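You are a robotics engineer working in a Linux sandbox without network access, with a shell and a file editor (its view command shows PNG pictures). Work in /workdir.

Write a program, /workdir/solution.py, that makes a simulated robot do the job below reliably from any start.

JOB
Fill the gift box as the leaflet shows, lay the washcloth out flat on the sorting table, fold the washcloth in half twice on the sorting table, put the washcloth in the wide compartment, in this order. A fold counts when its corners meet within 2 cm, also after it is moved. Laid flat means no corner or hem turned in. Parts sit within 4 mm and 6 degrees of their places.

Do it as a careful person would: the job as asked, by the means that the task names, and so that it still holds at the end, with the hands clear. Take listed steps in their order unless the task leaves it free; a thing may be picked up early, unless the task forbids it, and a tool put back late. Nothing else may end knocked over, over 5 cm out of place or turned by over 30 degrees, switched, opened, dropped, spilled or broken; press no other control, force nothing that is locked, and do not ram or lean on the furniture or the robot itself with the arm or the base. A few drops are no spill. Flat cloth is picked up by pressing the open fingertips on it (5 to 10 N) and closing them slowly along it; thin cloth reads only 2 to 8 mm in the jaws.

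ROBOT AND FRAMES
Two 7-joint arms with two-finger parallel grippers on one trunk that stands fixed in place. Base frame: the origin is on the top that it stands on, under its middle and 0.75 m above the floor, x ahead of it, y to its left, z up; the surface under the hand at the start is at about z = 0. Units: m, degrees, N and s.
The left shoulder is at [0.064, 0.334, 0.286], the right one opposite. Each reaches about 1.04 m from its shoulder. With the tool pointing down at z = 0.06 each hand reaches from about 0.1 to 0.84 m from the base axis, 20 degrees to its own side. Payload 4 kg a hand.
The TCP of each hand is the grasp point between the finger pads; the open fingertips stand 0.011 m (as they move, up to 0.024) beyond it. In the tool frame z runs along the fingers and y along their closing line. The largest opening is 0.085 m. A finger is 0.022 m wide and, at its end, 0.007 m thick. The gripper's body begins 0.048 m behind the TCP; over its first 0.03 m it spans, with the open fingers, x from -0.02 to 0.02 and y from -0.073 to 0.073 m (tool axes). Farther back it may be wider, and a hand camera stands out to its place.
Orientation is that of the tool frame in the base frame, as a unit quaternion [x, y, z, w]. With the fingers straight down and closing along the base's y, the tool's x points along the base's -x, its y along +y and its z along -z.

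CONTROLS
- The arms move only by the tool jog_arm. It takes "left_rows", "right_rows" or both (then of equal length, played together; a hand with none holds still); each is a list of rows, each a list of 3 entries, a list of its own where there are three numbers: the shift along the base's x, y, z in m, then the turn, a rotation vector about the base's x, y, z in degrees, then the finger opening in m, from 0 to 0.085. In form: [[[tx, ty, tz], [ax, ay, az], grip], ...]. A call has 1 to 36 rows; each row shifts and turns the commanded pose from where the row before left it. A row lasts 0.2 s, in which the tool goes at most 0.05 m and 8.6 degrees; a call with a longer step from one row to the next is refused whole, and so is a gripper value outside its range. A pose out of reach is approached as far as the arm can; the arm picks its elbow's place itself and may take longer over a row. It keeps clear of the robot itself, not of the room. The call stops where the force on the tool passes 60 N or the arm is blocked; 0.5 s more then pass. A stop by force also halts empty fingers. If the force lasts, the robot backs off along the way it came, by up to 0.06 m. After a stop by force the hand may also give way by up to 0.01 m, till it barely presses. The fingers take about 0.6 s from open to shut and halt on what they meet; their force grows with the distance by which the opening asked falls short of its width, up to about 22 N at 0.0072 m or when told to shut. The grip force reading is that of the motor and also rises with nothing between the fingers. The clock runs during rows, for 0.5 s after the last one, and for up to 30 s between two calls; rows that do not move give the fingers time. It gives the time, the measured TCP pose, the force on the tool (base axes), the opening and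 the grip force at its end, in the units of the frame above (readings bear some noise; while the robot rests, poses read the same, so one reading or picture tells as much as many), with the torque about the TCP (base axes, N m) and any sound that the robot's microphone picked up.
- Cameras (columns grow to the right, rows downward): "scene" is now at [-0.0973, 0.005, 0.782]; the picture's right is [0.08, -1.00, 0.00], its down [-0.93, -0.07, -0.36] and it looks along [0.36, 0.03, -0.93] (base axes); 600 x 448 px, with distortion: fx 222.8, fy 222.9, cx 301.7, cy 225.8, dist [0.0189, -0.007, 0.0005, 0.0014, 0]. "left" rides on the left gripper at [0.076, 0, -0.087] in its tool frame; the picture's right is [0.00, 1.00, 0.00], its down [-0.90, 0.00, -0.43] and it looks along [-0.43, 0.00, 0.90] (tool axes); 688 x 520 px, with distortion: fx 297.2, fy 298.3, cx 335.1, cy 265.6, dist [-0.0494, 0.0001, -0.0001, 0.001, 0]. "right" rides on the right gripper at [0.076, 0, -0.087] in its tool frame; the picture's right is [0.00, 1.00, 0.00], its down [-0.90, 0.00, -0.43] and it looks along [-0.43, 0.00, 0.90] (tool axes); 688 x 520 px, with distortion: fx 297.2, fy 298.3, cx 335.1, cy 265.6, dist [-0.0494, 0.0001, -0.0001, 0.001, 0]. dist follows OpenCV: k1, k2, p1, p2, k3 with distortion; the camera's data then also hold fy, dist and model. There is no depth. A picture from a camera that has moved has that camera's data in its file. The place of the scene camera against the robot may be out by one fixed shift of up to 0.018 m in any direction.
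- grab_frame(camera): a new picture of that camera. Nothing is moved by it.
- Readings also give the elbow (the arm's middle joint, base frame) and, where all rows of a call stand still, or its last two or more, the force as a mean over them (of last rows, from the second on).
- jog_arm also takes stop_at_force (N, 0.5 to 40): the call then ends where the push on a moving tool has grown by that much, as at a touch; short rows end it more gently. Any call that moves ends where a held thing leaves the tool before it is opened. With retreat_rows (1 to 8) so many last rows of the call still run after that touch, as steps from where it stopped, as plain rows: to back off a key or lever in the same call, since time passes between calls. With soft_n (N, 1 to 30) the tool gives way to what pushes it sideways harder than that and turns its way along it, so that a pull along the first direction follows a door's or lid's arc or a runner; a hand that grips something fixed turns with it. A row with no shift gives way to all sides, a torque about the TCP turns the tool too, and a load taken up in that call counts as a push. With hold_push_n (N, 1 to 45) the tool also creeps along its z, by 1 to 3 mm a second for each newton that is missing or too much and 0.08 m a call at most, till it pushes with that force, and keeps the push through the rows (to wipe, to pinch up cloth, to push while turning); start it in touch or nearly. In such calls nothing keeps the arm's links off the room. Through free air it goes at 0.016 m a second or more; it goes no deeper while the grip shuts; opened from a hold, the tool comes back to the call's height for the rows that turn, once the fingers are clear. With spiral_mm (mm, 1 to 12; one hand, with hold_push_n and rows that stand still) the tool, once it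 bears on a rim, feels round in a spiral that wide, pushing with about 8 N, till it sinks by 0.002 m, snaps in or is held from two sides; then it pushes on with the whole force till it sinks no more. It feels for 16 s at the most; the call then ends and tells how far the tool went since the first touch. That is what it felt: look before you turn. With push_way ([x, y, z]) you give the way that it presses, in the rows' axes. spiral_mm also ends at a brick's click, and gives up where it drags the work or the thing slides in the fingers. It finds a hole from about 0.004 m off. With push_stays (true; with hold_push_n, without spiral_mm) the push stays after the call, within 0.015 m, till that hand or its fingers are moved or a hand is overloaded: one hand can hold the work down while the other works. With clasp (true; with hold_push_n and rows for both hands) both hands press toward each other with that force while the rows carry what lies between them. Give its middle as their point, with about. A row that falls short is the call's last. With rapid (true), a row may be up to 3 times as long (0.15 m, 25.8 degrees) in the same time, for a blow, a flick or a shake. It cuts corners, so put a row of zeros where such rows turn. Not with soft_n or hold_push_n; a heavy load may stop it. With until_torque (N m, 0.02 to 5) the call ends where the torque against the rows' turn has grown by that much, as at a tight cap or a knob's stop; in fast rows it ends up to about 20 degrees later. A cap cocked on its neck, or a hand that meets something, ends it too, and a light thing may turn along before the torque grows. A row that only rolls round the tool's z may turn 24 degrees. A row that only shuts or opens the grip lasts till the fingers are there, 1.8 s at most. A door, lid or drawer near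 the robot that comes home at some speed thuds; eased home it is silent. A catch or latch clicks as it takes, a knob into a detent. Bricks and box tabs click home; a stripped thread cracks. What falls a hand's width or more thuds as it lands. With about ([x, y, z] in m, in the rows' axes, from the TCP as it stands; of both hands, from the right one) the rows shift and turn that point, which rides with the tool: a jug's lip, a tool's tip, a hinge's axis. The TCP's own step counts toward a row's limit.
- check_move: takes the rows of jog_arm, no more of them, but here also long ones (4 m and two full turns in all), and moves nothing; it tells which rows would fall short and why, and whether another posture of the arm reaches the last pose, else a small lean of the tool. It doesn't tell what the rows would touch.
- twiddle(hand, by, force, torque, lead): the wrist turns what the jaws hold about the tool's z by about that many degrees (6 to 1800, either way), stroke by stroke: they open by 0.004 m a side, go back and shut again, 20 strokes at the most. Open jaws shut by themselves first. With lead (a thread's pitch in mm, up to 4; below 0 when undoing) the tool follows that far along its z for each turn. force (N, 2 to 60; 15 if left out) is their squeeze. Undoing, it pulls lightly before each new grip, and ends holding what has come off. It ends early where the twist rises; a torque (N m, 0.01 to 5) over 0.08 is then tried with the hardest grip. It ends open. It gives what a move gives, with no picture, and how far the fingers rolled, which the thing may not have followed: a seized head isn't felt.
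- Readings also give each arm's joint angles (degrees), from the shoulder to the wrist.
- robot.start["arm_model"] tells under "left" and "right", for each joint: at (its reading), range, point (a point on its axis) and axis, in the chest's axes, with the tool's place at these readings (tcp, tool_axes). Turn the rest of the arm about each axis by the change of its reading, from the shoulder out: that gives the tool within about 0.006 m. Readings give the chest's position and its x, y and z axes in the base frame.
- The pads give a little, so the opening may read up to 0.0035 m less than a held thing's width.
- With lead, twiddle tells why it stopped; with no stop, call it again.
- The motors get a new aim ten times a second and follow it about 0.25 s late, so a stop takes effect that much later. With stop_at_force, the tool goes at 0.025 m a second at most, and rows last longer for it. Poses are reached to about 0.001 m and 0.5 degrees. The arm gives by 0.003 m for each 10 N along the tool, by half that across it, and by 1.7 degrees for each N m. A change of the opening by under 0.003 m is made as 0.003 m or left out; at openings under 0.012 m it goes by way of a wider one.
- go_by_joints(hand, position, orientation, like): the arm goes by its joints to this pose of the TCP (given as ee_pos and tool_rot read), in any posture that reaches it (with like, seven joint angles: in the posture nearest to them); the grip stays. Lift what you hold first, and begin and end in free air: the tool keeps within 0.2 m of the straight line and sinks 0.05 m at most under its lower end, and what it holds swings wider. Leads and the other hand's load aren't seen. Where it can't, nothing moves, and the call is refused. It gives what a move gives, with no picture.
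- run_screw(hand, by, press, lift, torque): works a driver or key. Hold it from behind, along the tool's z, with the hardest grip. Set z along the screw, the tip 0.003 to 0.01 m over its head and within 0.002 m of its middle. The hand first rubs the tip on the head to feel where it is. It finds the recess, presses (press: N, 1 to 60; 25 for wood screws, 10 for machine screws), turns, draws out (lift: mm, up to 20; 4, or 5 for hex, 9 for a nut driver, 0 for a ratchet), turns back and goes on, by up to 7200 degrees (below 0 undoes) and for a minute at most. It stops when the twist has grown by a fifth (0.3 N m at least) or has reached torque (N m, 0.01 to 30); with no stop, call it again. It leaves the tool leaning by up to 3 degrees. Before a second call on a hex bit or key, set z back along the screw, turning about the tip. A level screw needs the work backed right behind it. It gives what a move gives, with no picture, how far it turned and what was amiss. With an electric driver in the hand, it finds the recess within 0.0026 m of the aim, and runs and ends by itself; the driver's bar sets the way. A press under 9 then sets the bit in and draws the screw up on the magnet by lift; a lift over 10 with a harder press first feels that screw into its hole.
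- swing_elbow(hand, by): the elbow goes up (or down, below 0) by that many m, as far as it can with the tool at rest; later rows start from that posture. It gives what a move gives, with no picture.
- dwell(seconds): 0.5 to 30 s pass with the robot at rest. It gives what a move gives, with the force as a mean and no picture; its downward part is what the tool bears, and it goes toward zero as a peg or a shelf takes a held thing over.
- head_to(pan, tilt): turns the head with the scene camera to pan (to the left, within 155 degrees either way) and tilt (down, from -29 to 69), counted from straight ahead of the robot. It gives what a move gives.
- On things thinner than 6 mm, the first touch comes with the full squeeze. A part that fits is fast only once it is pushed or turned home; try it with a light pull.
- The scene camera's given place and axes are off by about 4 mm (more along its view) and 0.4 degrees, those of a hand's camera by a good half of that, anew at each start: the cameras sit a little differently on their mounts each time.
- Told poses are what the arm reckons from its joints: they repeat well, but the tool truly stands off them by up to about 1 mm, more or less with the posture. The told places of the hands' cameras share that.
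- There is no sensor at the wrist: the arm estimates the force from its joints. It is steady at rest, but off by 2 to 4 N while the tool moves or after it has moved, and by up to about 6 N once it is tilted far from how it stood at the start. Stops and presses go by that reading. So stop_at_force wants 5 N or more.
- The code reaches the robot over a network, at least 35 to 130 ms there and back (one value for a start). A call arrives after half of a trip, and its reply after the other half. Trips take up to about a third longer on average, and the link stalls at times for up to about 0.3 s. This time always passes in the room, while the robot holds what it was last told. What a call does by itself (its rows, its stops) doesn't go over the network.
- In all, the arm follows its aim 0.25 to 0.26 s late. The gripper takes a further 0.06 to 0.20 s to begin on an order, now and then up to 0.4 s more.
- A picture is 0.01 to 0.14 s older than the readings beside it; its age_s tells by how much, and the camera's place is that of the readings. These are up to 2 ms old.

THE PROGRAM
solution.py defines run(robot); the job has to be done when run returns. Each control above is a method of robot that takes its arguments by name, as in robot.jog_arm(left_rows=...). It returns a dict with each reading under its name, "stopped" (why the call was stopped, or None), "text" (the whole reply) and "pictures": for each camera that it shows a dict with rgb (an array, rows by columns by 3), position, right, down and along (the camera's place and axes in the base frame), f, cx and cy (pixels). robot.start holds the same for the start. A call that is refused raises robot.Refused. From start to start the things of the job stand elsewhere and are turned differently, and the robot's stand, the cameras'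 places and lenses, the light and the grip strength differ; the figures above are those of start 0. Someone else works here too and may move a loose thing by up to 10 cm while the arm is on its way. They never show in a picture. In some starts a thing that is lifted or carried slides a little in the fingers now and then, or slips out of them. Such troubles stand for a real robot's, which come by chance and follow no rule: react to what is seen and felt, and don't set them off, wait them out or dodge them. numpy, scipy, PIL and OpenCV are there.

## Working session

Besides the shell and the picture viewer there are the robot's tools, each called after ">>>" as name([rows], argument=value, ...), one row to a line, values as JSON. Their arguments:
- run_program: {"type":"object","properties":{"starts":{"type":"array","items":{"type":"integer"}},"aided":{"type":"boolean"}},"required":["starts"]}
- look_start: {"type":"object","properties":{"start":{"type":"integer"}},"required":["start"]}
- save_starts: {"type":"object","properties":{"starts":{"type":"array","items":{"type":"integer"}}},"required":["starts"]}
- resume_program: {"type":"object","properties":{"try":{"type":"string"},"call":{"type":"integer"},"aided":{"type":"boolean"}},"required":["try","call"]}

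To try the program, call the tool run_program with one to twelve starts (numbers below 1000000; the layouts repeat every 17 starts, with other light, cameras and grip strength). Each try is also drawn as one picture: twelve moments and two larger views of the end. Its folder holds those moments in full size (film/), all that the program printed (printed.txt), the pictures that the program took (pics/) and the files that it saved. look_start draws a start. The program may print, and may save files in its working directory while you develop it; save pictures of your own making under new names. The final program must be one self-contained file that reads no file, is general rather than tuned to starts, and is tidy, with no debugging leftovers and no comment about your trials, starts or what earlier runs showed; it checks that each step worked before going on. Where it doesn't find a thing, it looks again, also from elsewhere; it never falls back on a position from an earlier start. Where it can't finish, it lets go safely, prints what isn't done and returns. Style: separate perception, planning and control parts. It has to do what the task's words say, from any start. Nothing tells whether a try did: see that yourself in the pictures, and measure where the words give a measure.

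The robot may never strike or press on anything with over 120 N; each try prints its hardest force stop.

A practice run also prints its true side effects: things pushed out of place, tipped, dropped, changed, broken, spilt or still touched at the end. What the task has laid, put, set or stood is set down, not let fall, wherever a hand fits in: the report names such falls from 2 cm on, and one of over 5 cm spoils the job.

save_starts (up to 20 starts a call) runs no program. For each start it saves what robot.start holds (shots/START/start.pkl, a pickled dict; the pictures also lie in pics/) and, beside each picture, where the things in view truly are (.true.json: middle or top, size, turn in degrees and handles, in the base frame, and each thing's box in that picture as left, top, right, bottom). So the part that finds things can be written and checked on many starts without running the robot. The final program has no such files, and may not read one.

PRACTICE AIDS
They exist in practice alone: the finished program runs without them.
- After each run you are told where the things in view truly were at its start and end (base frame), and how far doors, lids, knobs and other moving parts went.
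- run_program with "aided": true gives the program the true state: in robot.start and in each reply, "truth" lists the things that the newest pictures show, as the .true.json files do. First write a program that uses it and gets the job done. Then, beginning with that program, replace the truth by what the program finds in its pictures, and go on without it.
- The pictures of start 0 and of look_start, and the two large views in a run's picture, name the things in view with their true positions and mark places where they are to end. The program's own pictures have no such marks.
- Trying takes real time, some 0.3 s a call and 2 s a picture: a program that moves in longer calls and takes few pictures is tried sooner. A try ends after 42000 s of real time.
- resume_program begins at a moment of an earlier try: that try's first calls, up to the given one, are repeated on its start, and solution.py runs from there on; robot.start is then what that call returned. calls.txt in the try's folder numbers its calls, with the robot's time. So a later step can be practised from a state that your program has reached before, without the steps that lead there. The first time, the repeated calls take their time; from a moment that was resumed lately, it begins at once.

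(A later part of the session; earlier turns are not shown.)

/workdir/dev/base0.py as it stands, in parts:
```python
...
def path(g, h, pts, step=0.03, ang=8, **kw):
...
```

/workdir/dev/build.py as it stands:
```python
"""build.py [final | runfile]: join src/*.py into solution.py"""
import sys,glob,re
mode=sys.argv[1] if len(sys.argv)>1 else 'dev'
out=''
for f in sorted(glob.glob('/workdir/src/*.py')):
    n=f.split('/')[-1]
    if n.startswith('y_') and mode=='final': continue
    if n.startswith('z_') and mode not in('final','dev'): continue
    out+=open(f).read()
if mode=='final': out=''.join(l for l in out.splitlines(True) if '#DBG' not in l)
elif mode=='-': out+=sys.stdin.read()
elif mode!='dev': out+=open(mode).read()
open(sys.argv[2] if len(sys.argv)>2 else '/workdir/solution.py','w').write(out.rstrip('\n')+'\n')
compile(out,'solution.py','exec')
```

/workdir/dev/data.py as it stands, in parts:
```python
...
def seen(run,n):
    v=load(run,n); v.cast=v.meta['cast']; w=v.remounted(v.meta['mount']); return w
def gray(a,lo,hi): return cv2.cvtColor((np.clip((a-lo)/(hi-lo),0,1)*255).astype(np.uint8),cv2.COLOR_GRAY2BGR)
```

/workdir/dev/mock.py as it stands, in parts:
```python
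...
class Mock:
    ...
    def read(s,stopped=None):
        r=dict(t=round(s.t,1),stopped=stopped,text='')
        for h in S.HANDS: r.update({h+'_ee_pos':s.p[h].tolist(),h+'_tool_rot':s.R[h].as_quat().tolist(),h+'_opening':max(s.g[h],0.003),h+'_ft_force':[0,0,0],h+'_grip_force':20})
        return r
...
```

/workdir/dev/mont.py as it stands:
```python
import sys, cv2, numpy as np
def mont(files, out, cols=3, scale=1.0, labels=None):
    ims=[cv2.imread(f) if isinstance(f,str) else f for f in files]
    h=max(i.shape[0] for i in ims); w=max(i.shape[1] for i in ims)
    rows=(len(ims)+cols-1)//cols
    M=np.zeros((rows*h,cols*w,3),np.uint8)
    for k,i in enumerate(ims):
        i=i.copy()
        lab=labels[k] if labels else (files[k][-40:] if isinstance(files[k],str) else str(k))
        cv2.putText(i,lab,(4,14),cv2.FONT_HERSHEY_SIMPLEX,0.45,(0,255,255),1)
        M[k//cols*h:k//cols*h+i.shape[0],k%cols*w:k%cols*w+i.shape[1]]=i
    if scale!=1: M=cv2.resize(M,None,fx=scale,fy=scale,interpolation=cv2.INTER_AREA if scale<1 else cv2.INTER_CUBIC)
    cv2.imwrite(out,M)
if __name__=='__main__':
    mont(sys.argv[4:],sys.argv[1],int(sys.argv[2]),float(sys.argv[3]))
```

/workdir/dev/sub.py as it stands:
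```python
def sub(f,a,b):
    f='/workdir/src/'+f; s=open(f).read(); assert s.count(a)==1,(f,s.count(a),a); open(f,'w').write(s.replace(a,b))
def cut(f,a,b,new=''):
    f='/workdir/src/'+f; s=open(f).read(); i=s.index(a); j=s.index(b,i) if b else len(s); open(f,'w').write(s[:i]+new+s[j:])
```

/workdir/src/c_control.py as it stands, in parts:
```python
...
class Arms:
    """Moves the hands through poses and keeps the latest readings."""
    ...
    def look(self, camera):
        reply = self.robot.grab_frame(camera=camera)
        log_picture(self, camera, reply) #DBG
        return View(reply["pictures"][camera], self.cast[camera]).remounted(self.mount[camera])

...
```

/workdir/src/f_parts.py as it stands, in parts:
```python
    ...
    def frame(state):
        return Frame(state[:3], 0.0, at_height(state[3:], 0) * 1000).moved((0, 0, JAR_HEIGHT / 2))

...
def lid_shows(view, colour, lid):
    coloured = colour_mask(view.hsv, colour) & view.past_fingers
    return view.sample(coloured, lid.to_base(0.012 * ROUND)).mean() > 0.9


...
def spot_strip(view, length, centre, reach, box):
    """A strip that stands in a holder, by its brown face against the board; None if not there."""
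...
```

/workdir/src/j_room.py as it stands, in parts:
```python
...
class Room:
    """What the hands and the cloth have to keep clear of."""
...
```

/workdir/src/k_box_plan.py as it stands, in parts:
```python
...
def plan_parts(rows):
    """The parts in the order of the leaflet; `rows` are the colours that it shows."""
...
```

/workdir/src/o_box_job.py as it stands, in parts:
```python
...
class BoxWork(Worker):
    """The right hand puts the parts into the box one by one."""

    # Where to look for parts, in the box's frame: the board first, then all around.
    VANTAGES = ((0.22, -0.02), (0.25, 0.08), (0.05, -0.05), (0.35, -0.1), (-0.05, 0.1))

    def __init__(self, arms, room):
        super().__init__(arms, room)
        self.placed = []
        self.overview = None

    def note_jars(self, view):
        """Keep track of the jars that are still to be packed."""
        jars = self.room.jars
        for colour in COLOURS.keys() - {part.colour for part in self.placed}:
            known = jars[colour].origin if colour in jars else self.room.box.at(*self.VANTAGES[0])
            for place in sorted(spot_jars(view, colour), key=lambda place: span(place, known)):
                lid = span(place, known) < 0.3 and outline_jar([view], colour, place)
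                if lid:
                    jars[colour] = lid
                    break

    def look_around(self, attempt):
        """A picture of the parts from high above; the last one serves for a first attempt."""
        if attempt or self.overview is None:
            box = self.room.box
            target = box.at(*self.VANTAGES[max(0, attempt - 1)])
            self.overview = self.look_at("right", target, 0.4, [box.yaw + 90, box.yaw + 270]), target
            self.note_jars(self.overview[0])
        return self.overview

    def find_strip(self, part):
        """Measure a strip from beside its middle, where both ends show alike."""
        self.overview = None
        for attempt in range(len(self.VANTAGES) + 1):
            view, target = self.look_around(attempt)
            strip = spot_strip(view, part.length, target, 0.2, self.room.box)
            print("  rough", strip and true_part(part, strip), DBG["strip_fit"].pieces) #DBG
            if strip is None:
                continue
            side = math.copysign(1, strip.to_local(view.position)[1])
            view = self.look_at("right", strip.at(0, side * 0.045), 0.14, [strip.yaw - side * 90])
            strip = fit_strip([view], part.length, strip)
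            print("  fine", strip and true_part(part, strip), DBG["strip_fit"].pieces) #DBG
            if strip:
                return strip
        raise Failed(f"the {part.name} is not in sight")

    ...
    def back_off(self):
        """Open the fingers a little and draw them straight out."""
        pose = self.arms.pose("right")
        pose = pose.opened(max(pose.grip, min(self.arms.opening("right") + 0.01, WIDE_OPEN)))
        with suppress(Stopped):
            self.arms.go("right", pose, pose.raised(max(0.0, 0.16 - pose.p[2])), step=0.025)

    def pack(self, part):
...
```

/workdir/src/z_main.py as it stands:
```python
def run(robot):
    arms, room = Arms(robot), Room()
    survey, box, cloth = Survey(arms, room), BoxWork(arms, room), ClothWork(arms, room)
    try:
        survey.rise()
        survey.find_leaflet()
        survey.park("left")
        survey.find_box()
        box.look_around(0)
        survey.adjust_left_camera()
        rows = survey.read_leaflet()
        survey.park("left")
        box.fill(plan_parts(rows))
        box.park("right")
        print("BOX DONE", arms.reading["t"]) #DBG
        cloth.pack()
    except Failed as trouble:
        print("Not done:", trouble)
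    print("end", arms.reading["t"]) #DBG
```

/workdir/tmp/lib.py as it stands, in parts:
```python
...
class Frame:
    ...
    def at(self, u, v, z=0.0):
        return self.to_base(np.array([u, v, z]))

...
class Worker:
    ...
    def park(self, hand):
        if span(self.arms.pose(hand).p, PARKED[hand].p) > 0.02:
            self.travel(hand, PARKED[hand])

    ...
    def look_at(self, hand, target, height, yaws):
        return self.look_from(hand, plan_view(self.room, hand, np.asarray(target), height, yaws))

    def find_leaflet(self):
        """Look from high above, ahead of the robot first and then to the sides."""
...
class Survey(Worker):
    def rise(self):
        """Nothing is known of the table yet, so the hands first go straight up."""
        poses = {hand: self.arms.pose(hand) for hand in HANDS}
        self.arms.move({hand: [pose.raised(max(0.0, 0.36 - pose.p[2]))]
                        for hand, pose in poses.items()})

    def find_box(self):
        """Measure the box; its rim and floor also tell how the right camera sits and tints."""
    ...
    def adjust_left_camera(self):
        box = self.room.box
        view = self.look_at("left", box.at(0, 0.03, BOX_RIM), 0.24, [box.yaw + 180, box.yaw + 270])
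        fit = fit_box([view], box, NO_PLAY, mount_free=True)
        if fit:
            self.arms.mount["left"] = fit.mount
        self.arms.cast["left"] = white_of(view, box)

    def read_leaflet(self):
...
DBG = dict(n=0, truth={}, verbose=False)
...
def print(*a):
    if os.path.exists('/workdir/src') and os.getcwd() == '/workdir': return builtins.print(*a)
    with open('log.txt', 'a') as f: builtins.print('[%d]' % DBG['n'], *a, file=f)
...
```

```bash
cd /workdir; sed -n 22p runs/044_start102/log.txt; sed -n 47p runs/044_start102/log.txt; sed -n 53,62p runs/044_start102/log.txt | cut -c1-200; R=runs/044_start102; python3 dev/mont.py tmp/m.jpg 3 0.75 $R/v017.png $R/v018.png $R/v019.png $R/v020.png $R/v028.png $R/v031.png $R/v034.png $R/v035.png $R/v037.png
```

```text
[18]    truth [{'name': 'short strip', 'centre': [0.495, -0.551, 0.028], 'size': [0.102, 0.003, 0.04], 'yaw': -45.0, 'tilt': 0, 'foot_top_z': [0.008, 0.048]}, {'name': 'short strip', 'centre': [0.492, -0.507, 0.026], 'size': [0.102, 0.003, 0.04], 'yaw': -69.0, 'tilt': 0, 'foot_top_z': [0.006, 0.046]}]
[34]    truth [{'name': 'short strip', 'centre': [0.497, -0.553, 0.028], 'size': [0.102, 0.003, 0.04], 'yaw': -45.0, 'tilt': 0, 'foot_top_z': [0.008, 0.048]}, {'name': 'short strip', 'centre': [0.245, -0.461, 0.03], 'size': [0.102, 0.003, 0.04], 'yaw': -135.0, 'tilt': 0, 'foot_top_z': [0.01, 0.05]}]
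[40]   fine [0.7, -0.2, 0.0] y0.4 t0/0.0@45 20
[40]   grasp short strip Grasp(along=-0.026, depth=0.016, lean=0, width=0.003) yaws 135 45 room 0.0071 0.0130
[40]   gripped 0.0028 [-1.7  2.4  3.3]
[41]   lifted [0.6, -0.1, -0.5] y0.0 t0/0.3@76 op 0.0028
[42]   box (array([-0.2, -1.1,  0. ]), '-0.07', 46)
[42]   above [-0.3, -1.3, -0.2] y0.2 t0/0.4@127 op 0.0028
[42]   seat -0.0001 0 0 [-0.3  0.2 -0.7] False
[43]   down [0.3, -1.0, -0.0] y0.3 t0/0.3@-109 op 0.0028
[44]   placed [0.3, -0.7, -0.0] y0.2 t0/0.0@45
[44] pink jar t 172.2
```

View /workdir/tmp/m.jpg

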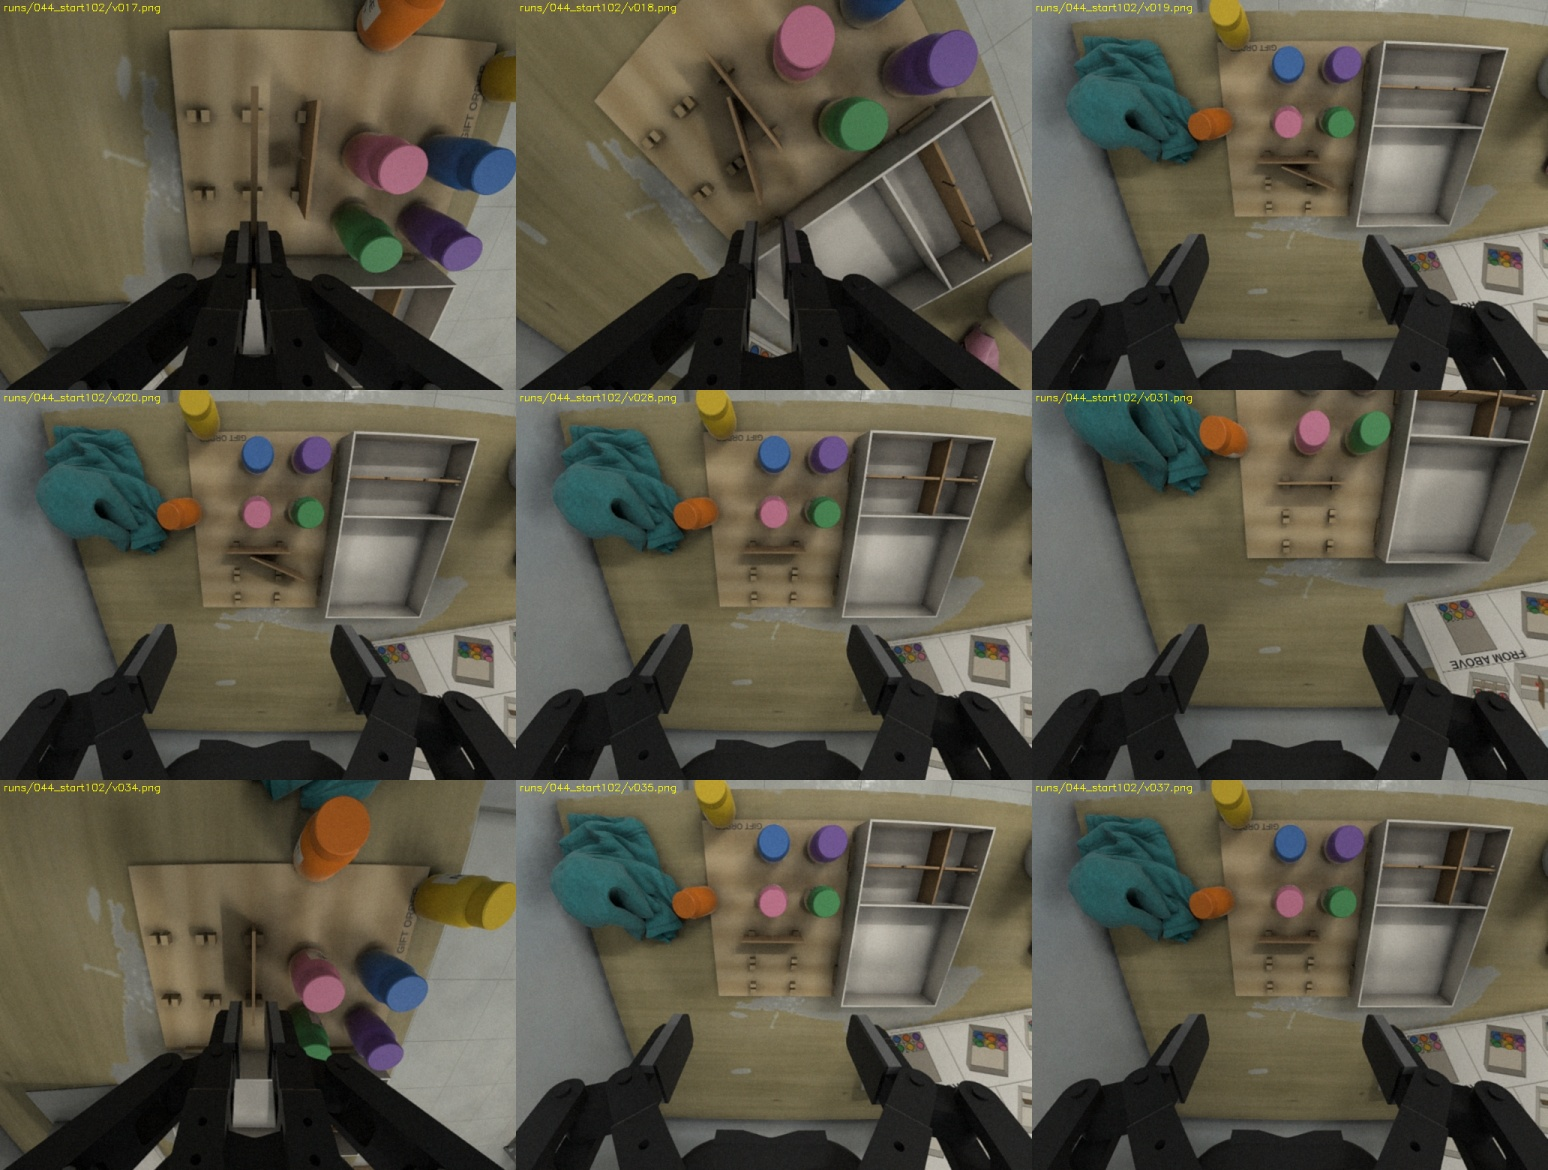

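```bash
cd /workdir; cat > tmp/t2.py <<'EOF'
exec(open('/workdir/dev/data.py').read())
ims=[]
for r,n in (('044_start102',18),('044_start101',9),('044_start100',10),('043_start3',11),('043_start0',10),('044_start102',23)):
    v=seen(r,n)
    L=cv2.GaussianBlur(v.log_rgb,(0,0),0.8)-np.log(v.cast).astype(np.float32)
    rg=L[...,0]-L[...,1]; gb=L[...,1]-L[...,2]
    crop=lambda im: im[20:340,120:600]
    ims+=[crop(cv2.convertScaleAbs(v.rgb[:,:,::-1].copy(),alpha=1.3)),crop(gray(rg,0.05,0.4)),crop(gray(rg-0.4*gb,-0.05,0.2))]
mont(ims,'tmp/m.jpg',6,0.55)
EOF
python3 tmp/t2.py
```

```text
(no output)
```

View /workdir/tmp/m.jpg

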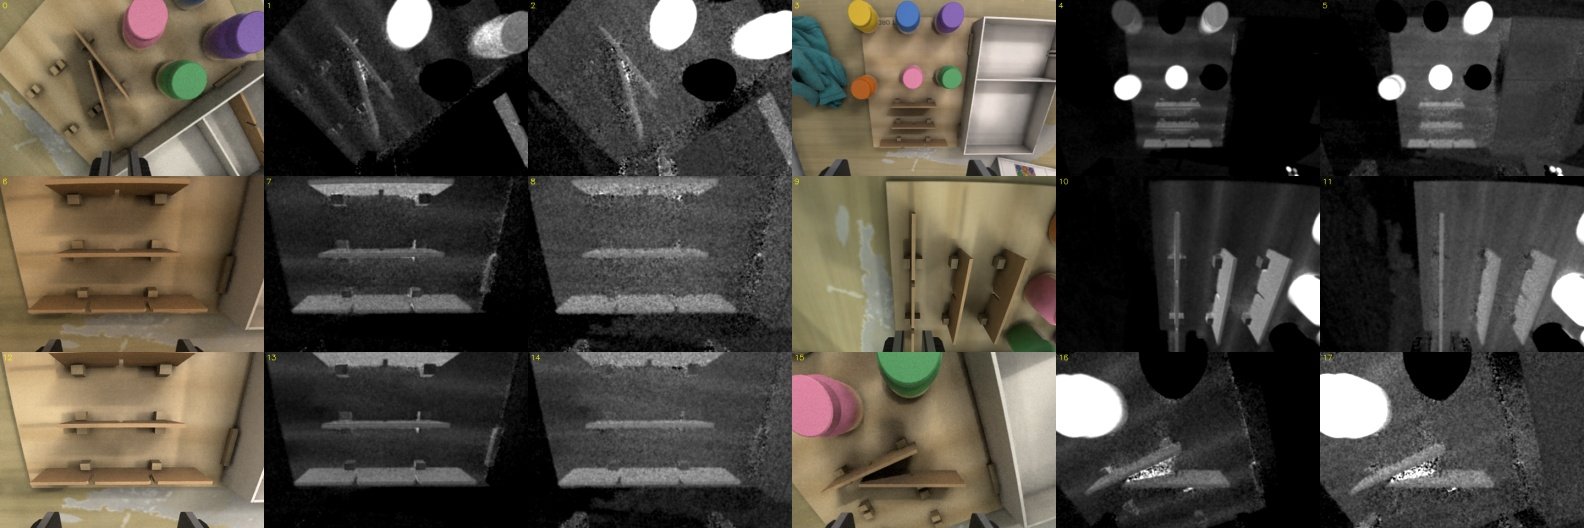

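```bash
cd /workdir; cat > tmp/ed.py <<'EOF'
import sys; sys.path.insert(0,'/workdir/dev')
from sub import *
cut('o_box_job.py','    # Where to look for parts','    def note_jars(','''    # Where to look for parts and with which yaw, in the box's frame. Strips are seen at a slant.
    JAR_VANTAGES = ((0.22, -0.02, 90), (0.25, 0.08, 270), (0.05, -0.05, 90), (0.35, -0.1, 90))
    STRIP_VANTAGES = ((0.21, 0.15, 270), (0.22, -0.1, 90), (0.1, 0.05, 180), (0.3, 0.05, 0))

    def __init__(self, arms, room):
        super().__init__(arms, room)
        self.placed = []

''')
sub('o_box_job.py','self.room.box.at(*self.VANTAGES[0])','self.room.box.at(0.22, -0.07)')
sub('o_box_job.py','''                if lid:
                    jars[colour] = lid''','''                if lid and lid_shows(view, colour, lid):
                    jars[colour] = lid''')
cut('o_box_job.py','    def look_around(','            print("  rough"','''    def look_around(self, vantage=JAR_VANTAGES[0]):
        """A picture of the parts from high above."""
        u, v, turn = vantage
        box = self.room.box
        view = self.look_at("right", box.at(u, v), 0.36, [box.yaw + turn, box.yaw + turn + 180])
        self.note_jars(view)
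        return view

    def find_strip(self, part):
        """Measure a strip from beside its middle, where both ends show alike."""
        for vantage in self.STRIP_VANTAGES:
            view = self.look_around(vantage)
            strip = spot_strip(view, part.length, self.room.box.at(0.2, 0.03), 0.2, self.room.box)
''')
sub('o_box_job.py','''        for attempt in range(len(self.VANTAGES) + 1):
            self.look_around(attempt)
''','''        for vantage in (None, *self.JAR_VANTAGES):
            if vantage:
                self.look_around(vantage)
''')
sub('o_box_job.py','''                    self.overview = None
''','')
sub('z_main.py','box.look_around(0)','box.look_around()')
EOF
python3 tmp/ed.py; cat > dev/run_box.py <<'EOF'
def run(robot):
    arms, room = Arms(robot), Room()
    survey, box = Survey(arms, room), BoxWork(arms, room)
    try:
        survey.rise()
        survey.find_leaflet()
        survey.park("left")
        survey.find_box()
        box.look_around()
        survey.adjust_left_camera()
        rows = survey.read_leaflet(); print(rows)
        survey.park("left")
        for part in plan_parts(rows):
            print(part.name, "t", arms.reading["t"])
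            for _ in range(3):
                try:
                    box.pack(part); break
                except Failed as trouble:
                    print(f"RETRY {part.name}: {trouble}")
                    box.back_off()
                    arms.look("right"); print("   truth", [(t["centre"], t["yaw"], t["tilt"], t["foot_top_z"]) for t in DBG["truth"].get(part.name)])
                    if "sight" in str(trouble): print("SKIP"); break
    except Failed as e:
        print('FAILED', e)
    print('end', arms.reading['t'])
EOF
python3 dev/build.py dev/run_box.py; python3 -c "import solution"; sed -n 1,60p src/o_box_job.py
```

```text
# ======================================================================================
# The job: the gift box
# ======================================================================================

class BoxWork(Worker):
    """The right hand puts the parts into the box one by one."""

    # Where to look for parts and with which yaw, in the box's frame. Strips are seen at a slant.
    JAR_VANTAGES = ((0.22, -0.02, 90), (0.25, 0.08, 270), (0.05, -0.05, 90), (0.35, -0.1, 90))
    STRIP_VANTAGES = ((0.21, 0.15, 270), (0.22, -0.1, 90), (0.1, 0.05, 180), (0.3, 0.05, 0))

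    def __init__(self, arms, room):
        super().__init__(arms, room)
        self.placed = []

    def note_jars(self, view):
        """Keep track of the jars that are still to be packed."""
        jars = self.room.jars
        for colour in COLOURS.keys() - {part.colour for part in self.placed}:
            known = jars[colour].origin if colour in jars else self.room.box.at(0.22, -0.07)
            for place in sorted(spot_jars(view, colour), key=lambda place: span(place, known)):
                lid = span(place, known) < 0.3 and outline_jar([view], colour, place)
                if lid and lid_shows(view, colour, lid):
                    jars[colour] = lid
                    break

    def look_around(self, vantage=JAR_VANTAGES[0]):
        """A picture of the parts from high above."""
        u, v, turn = vantage
        box = self.room.box
        view = self.look_at("right", box.at(u, v), 0.36, [box.yaw + turn, box.yaw + turn + 180])
        self.note_jars(view)
        return view

    def find_strip(self, part):
        """Measure a strip from beside its middle, where both ends show alike."""
        for vantage in self.STRIP_VANTAGES:
            view = self.look_around(vantage)
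            strip = spot_strip(view, part.length, self.room.box.at(0.2, 0.03), 0.2, self.room.box)
            print("  rough", strip and true_part(part, strip), DBG["strip_fit"].pieces) #DBG
            if strip is None:
                continue
            side = math.copysign(1, strip.to_local(view.position)[1])
            view = self.look_at("right", strip.at(0, side * 0.045), 0.14, [strip.yaw - side * 90])
            strip = fit_strip([view], part.length, strip)
            print("  fine", strip and true_part(part, strip), DBG["strip_fit"].pieces) #DBG
            if strip:
                return strip
        raise Failed(f"the {part.name} is not in sight")

    def find_jar(self, part):
        """Measure a jar's lid from two sides."""
        for vantage in (None, *self.JAR_VANTAGES):
            if vantage:
                self.look_around(vantage)
            if part.colour not in self.room.jars:
                continue
            views, lid = [], self.room.jars[part.colour]
            for turn in (90, 180):
                yaws = [self.room.box.yaw + turn + half for half in (0, 180)]
```

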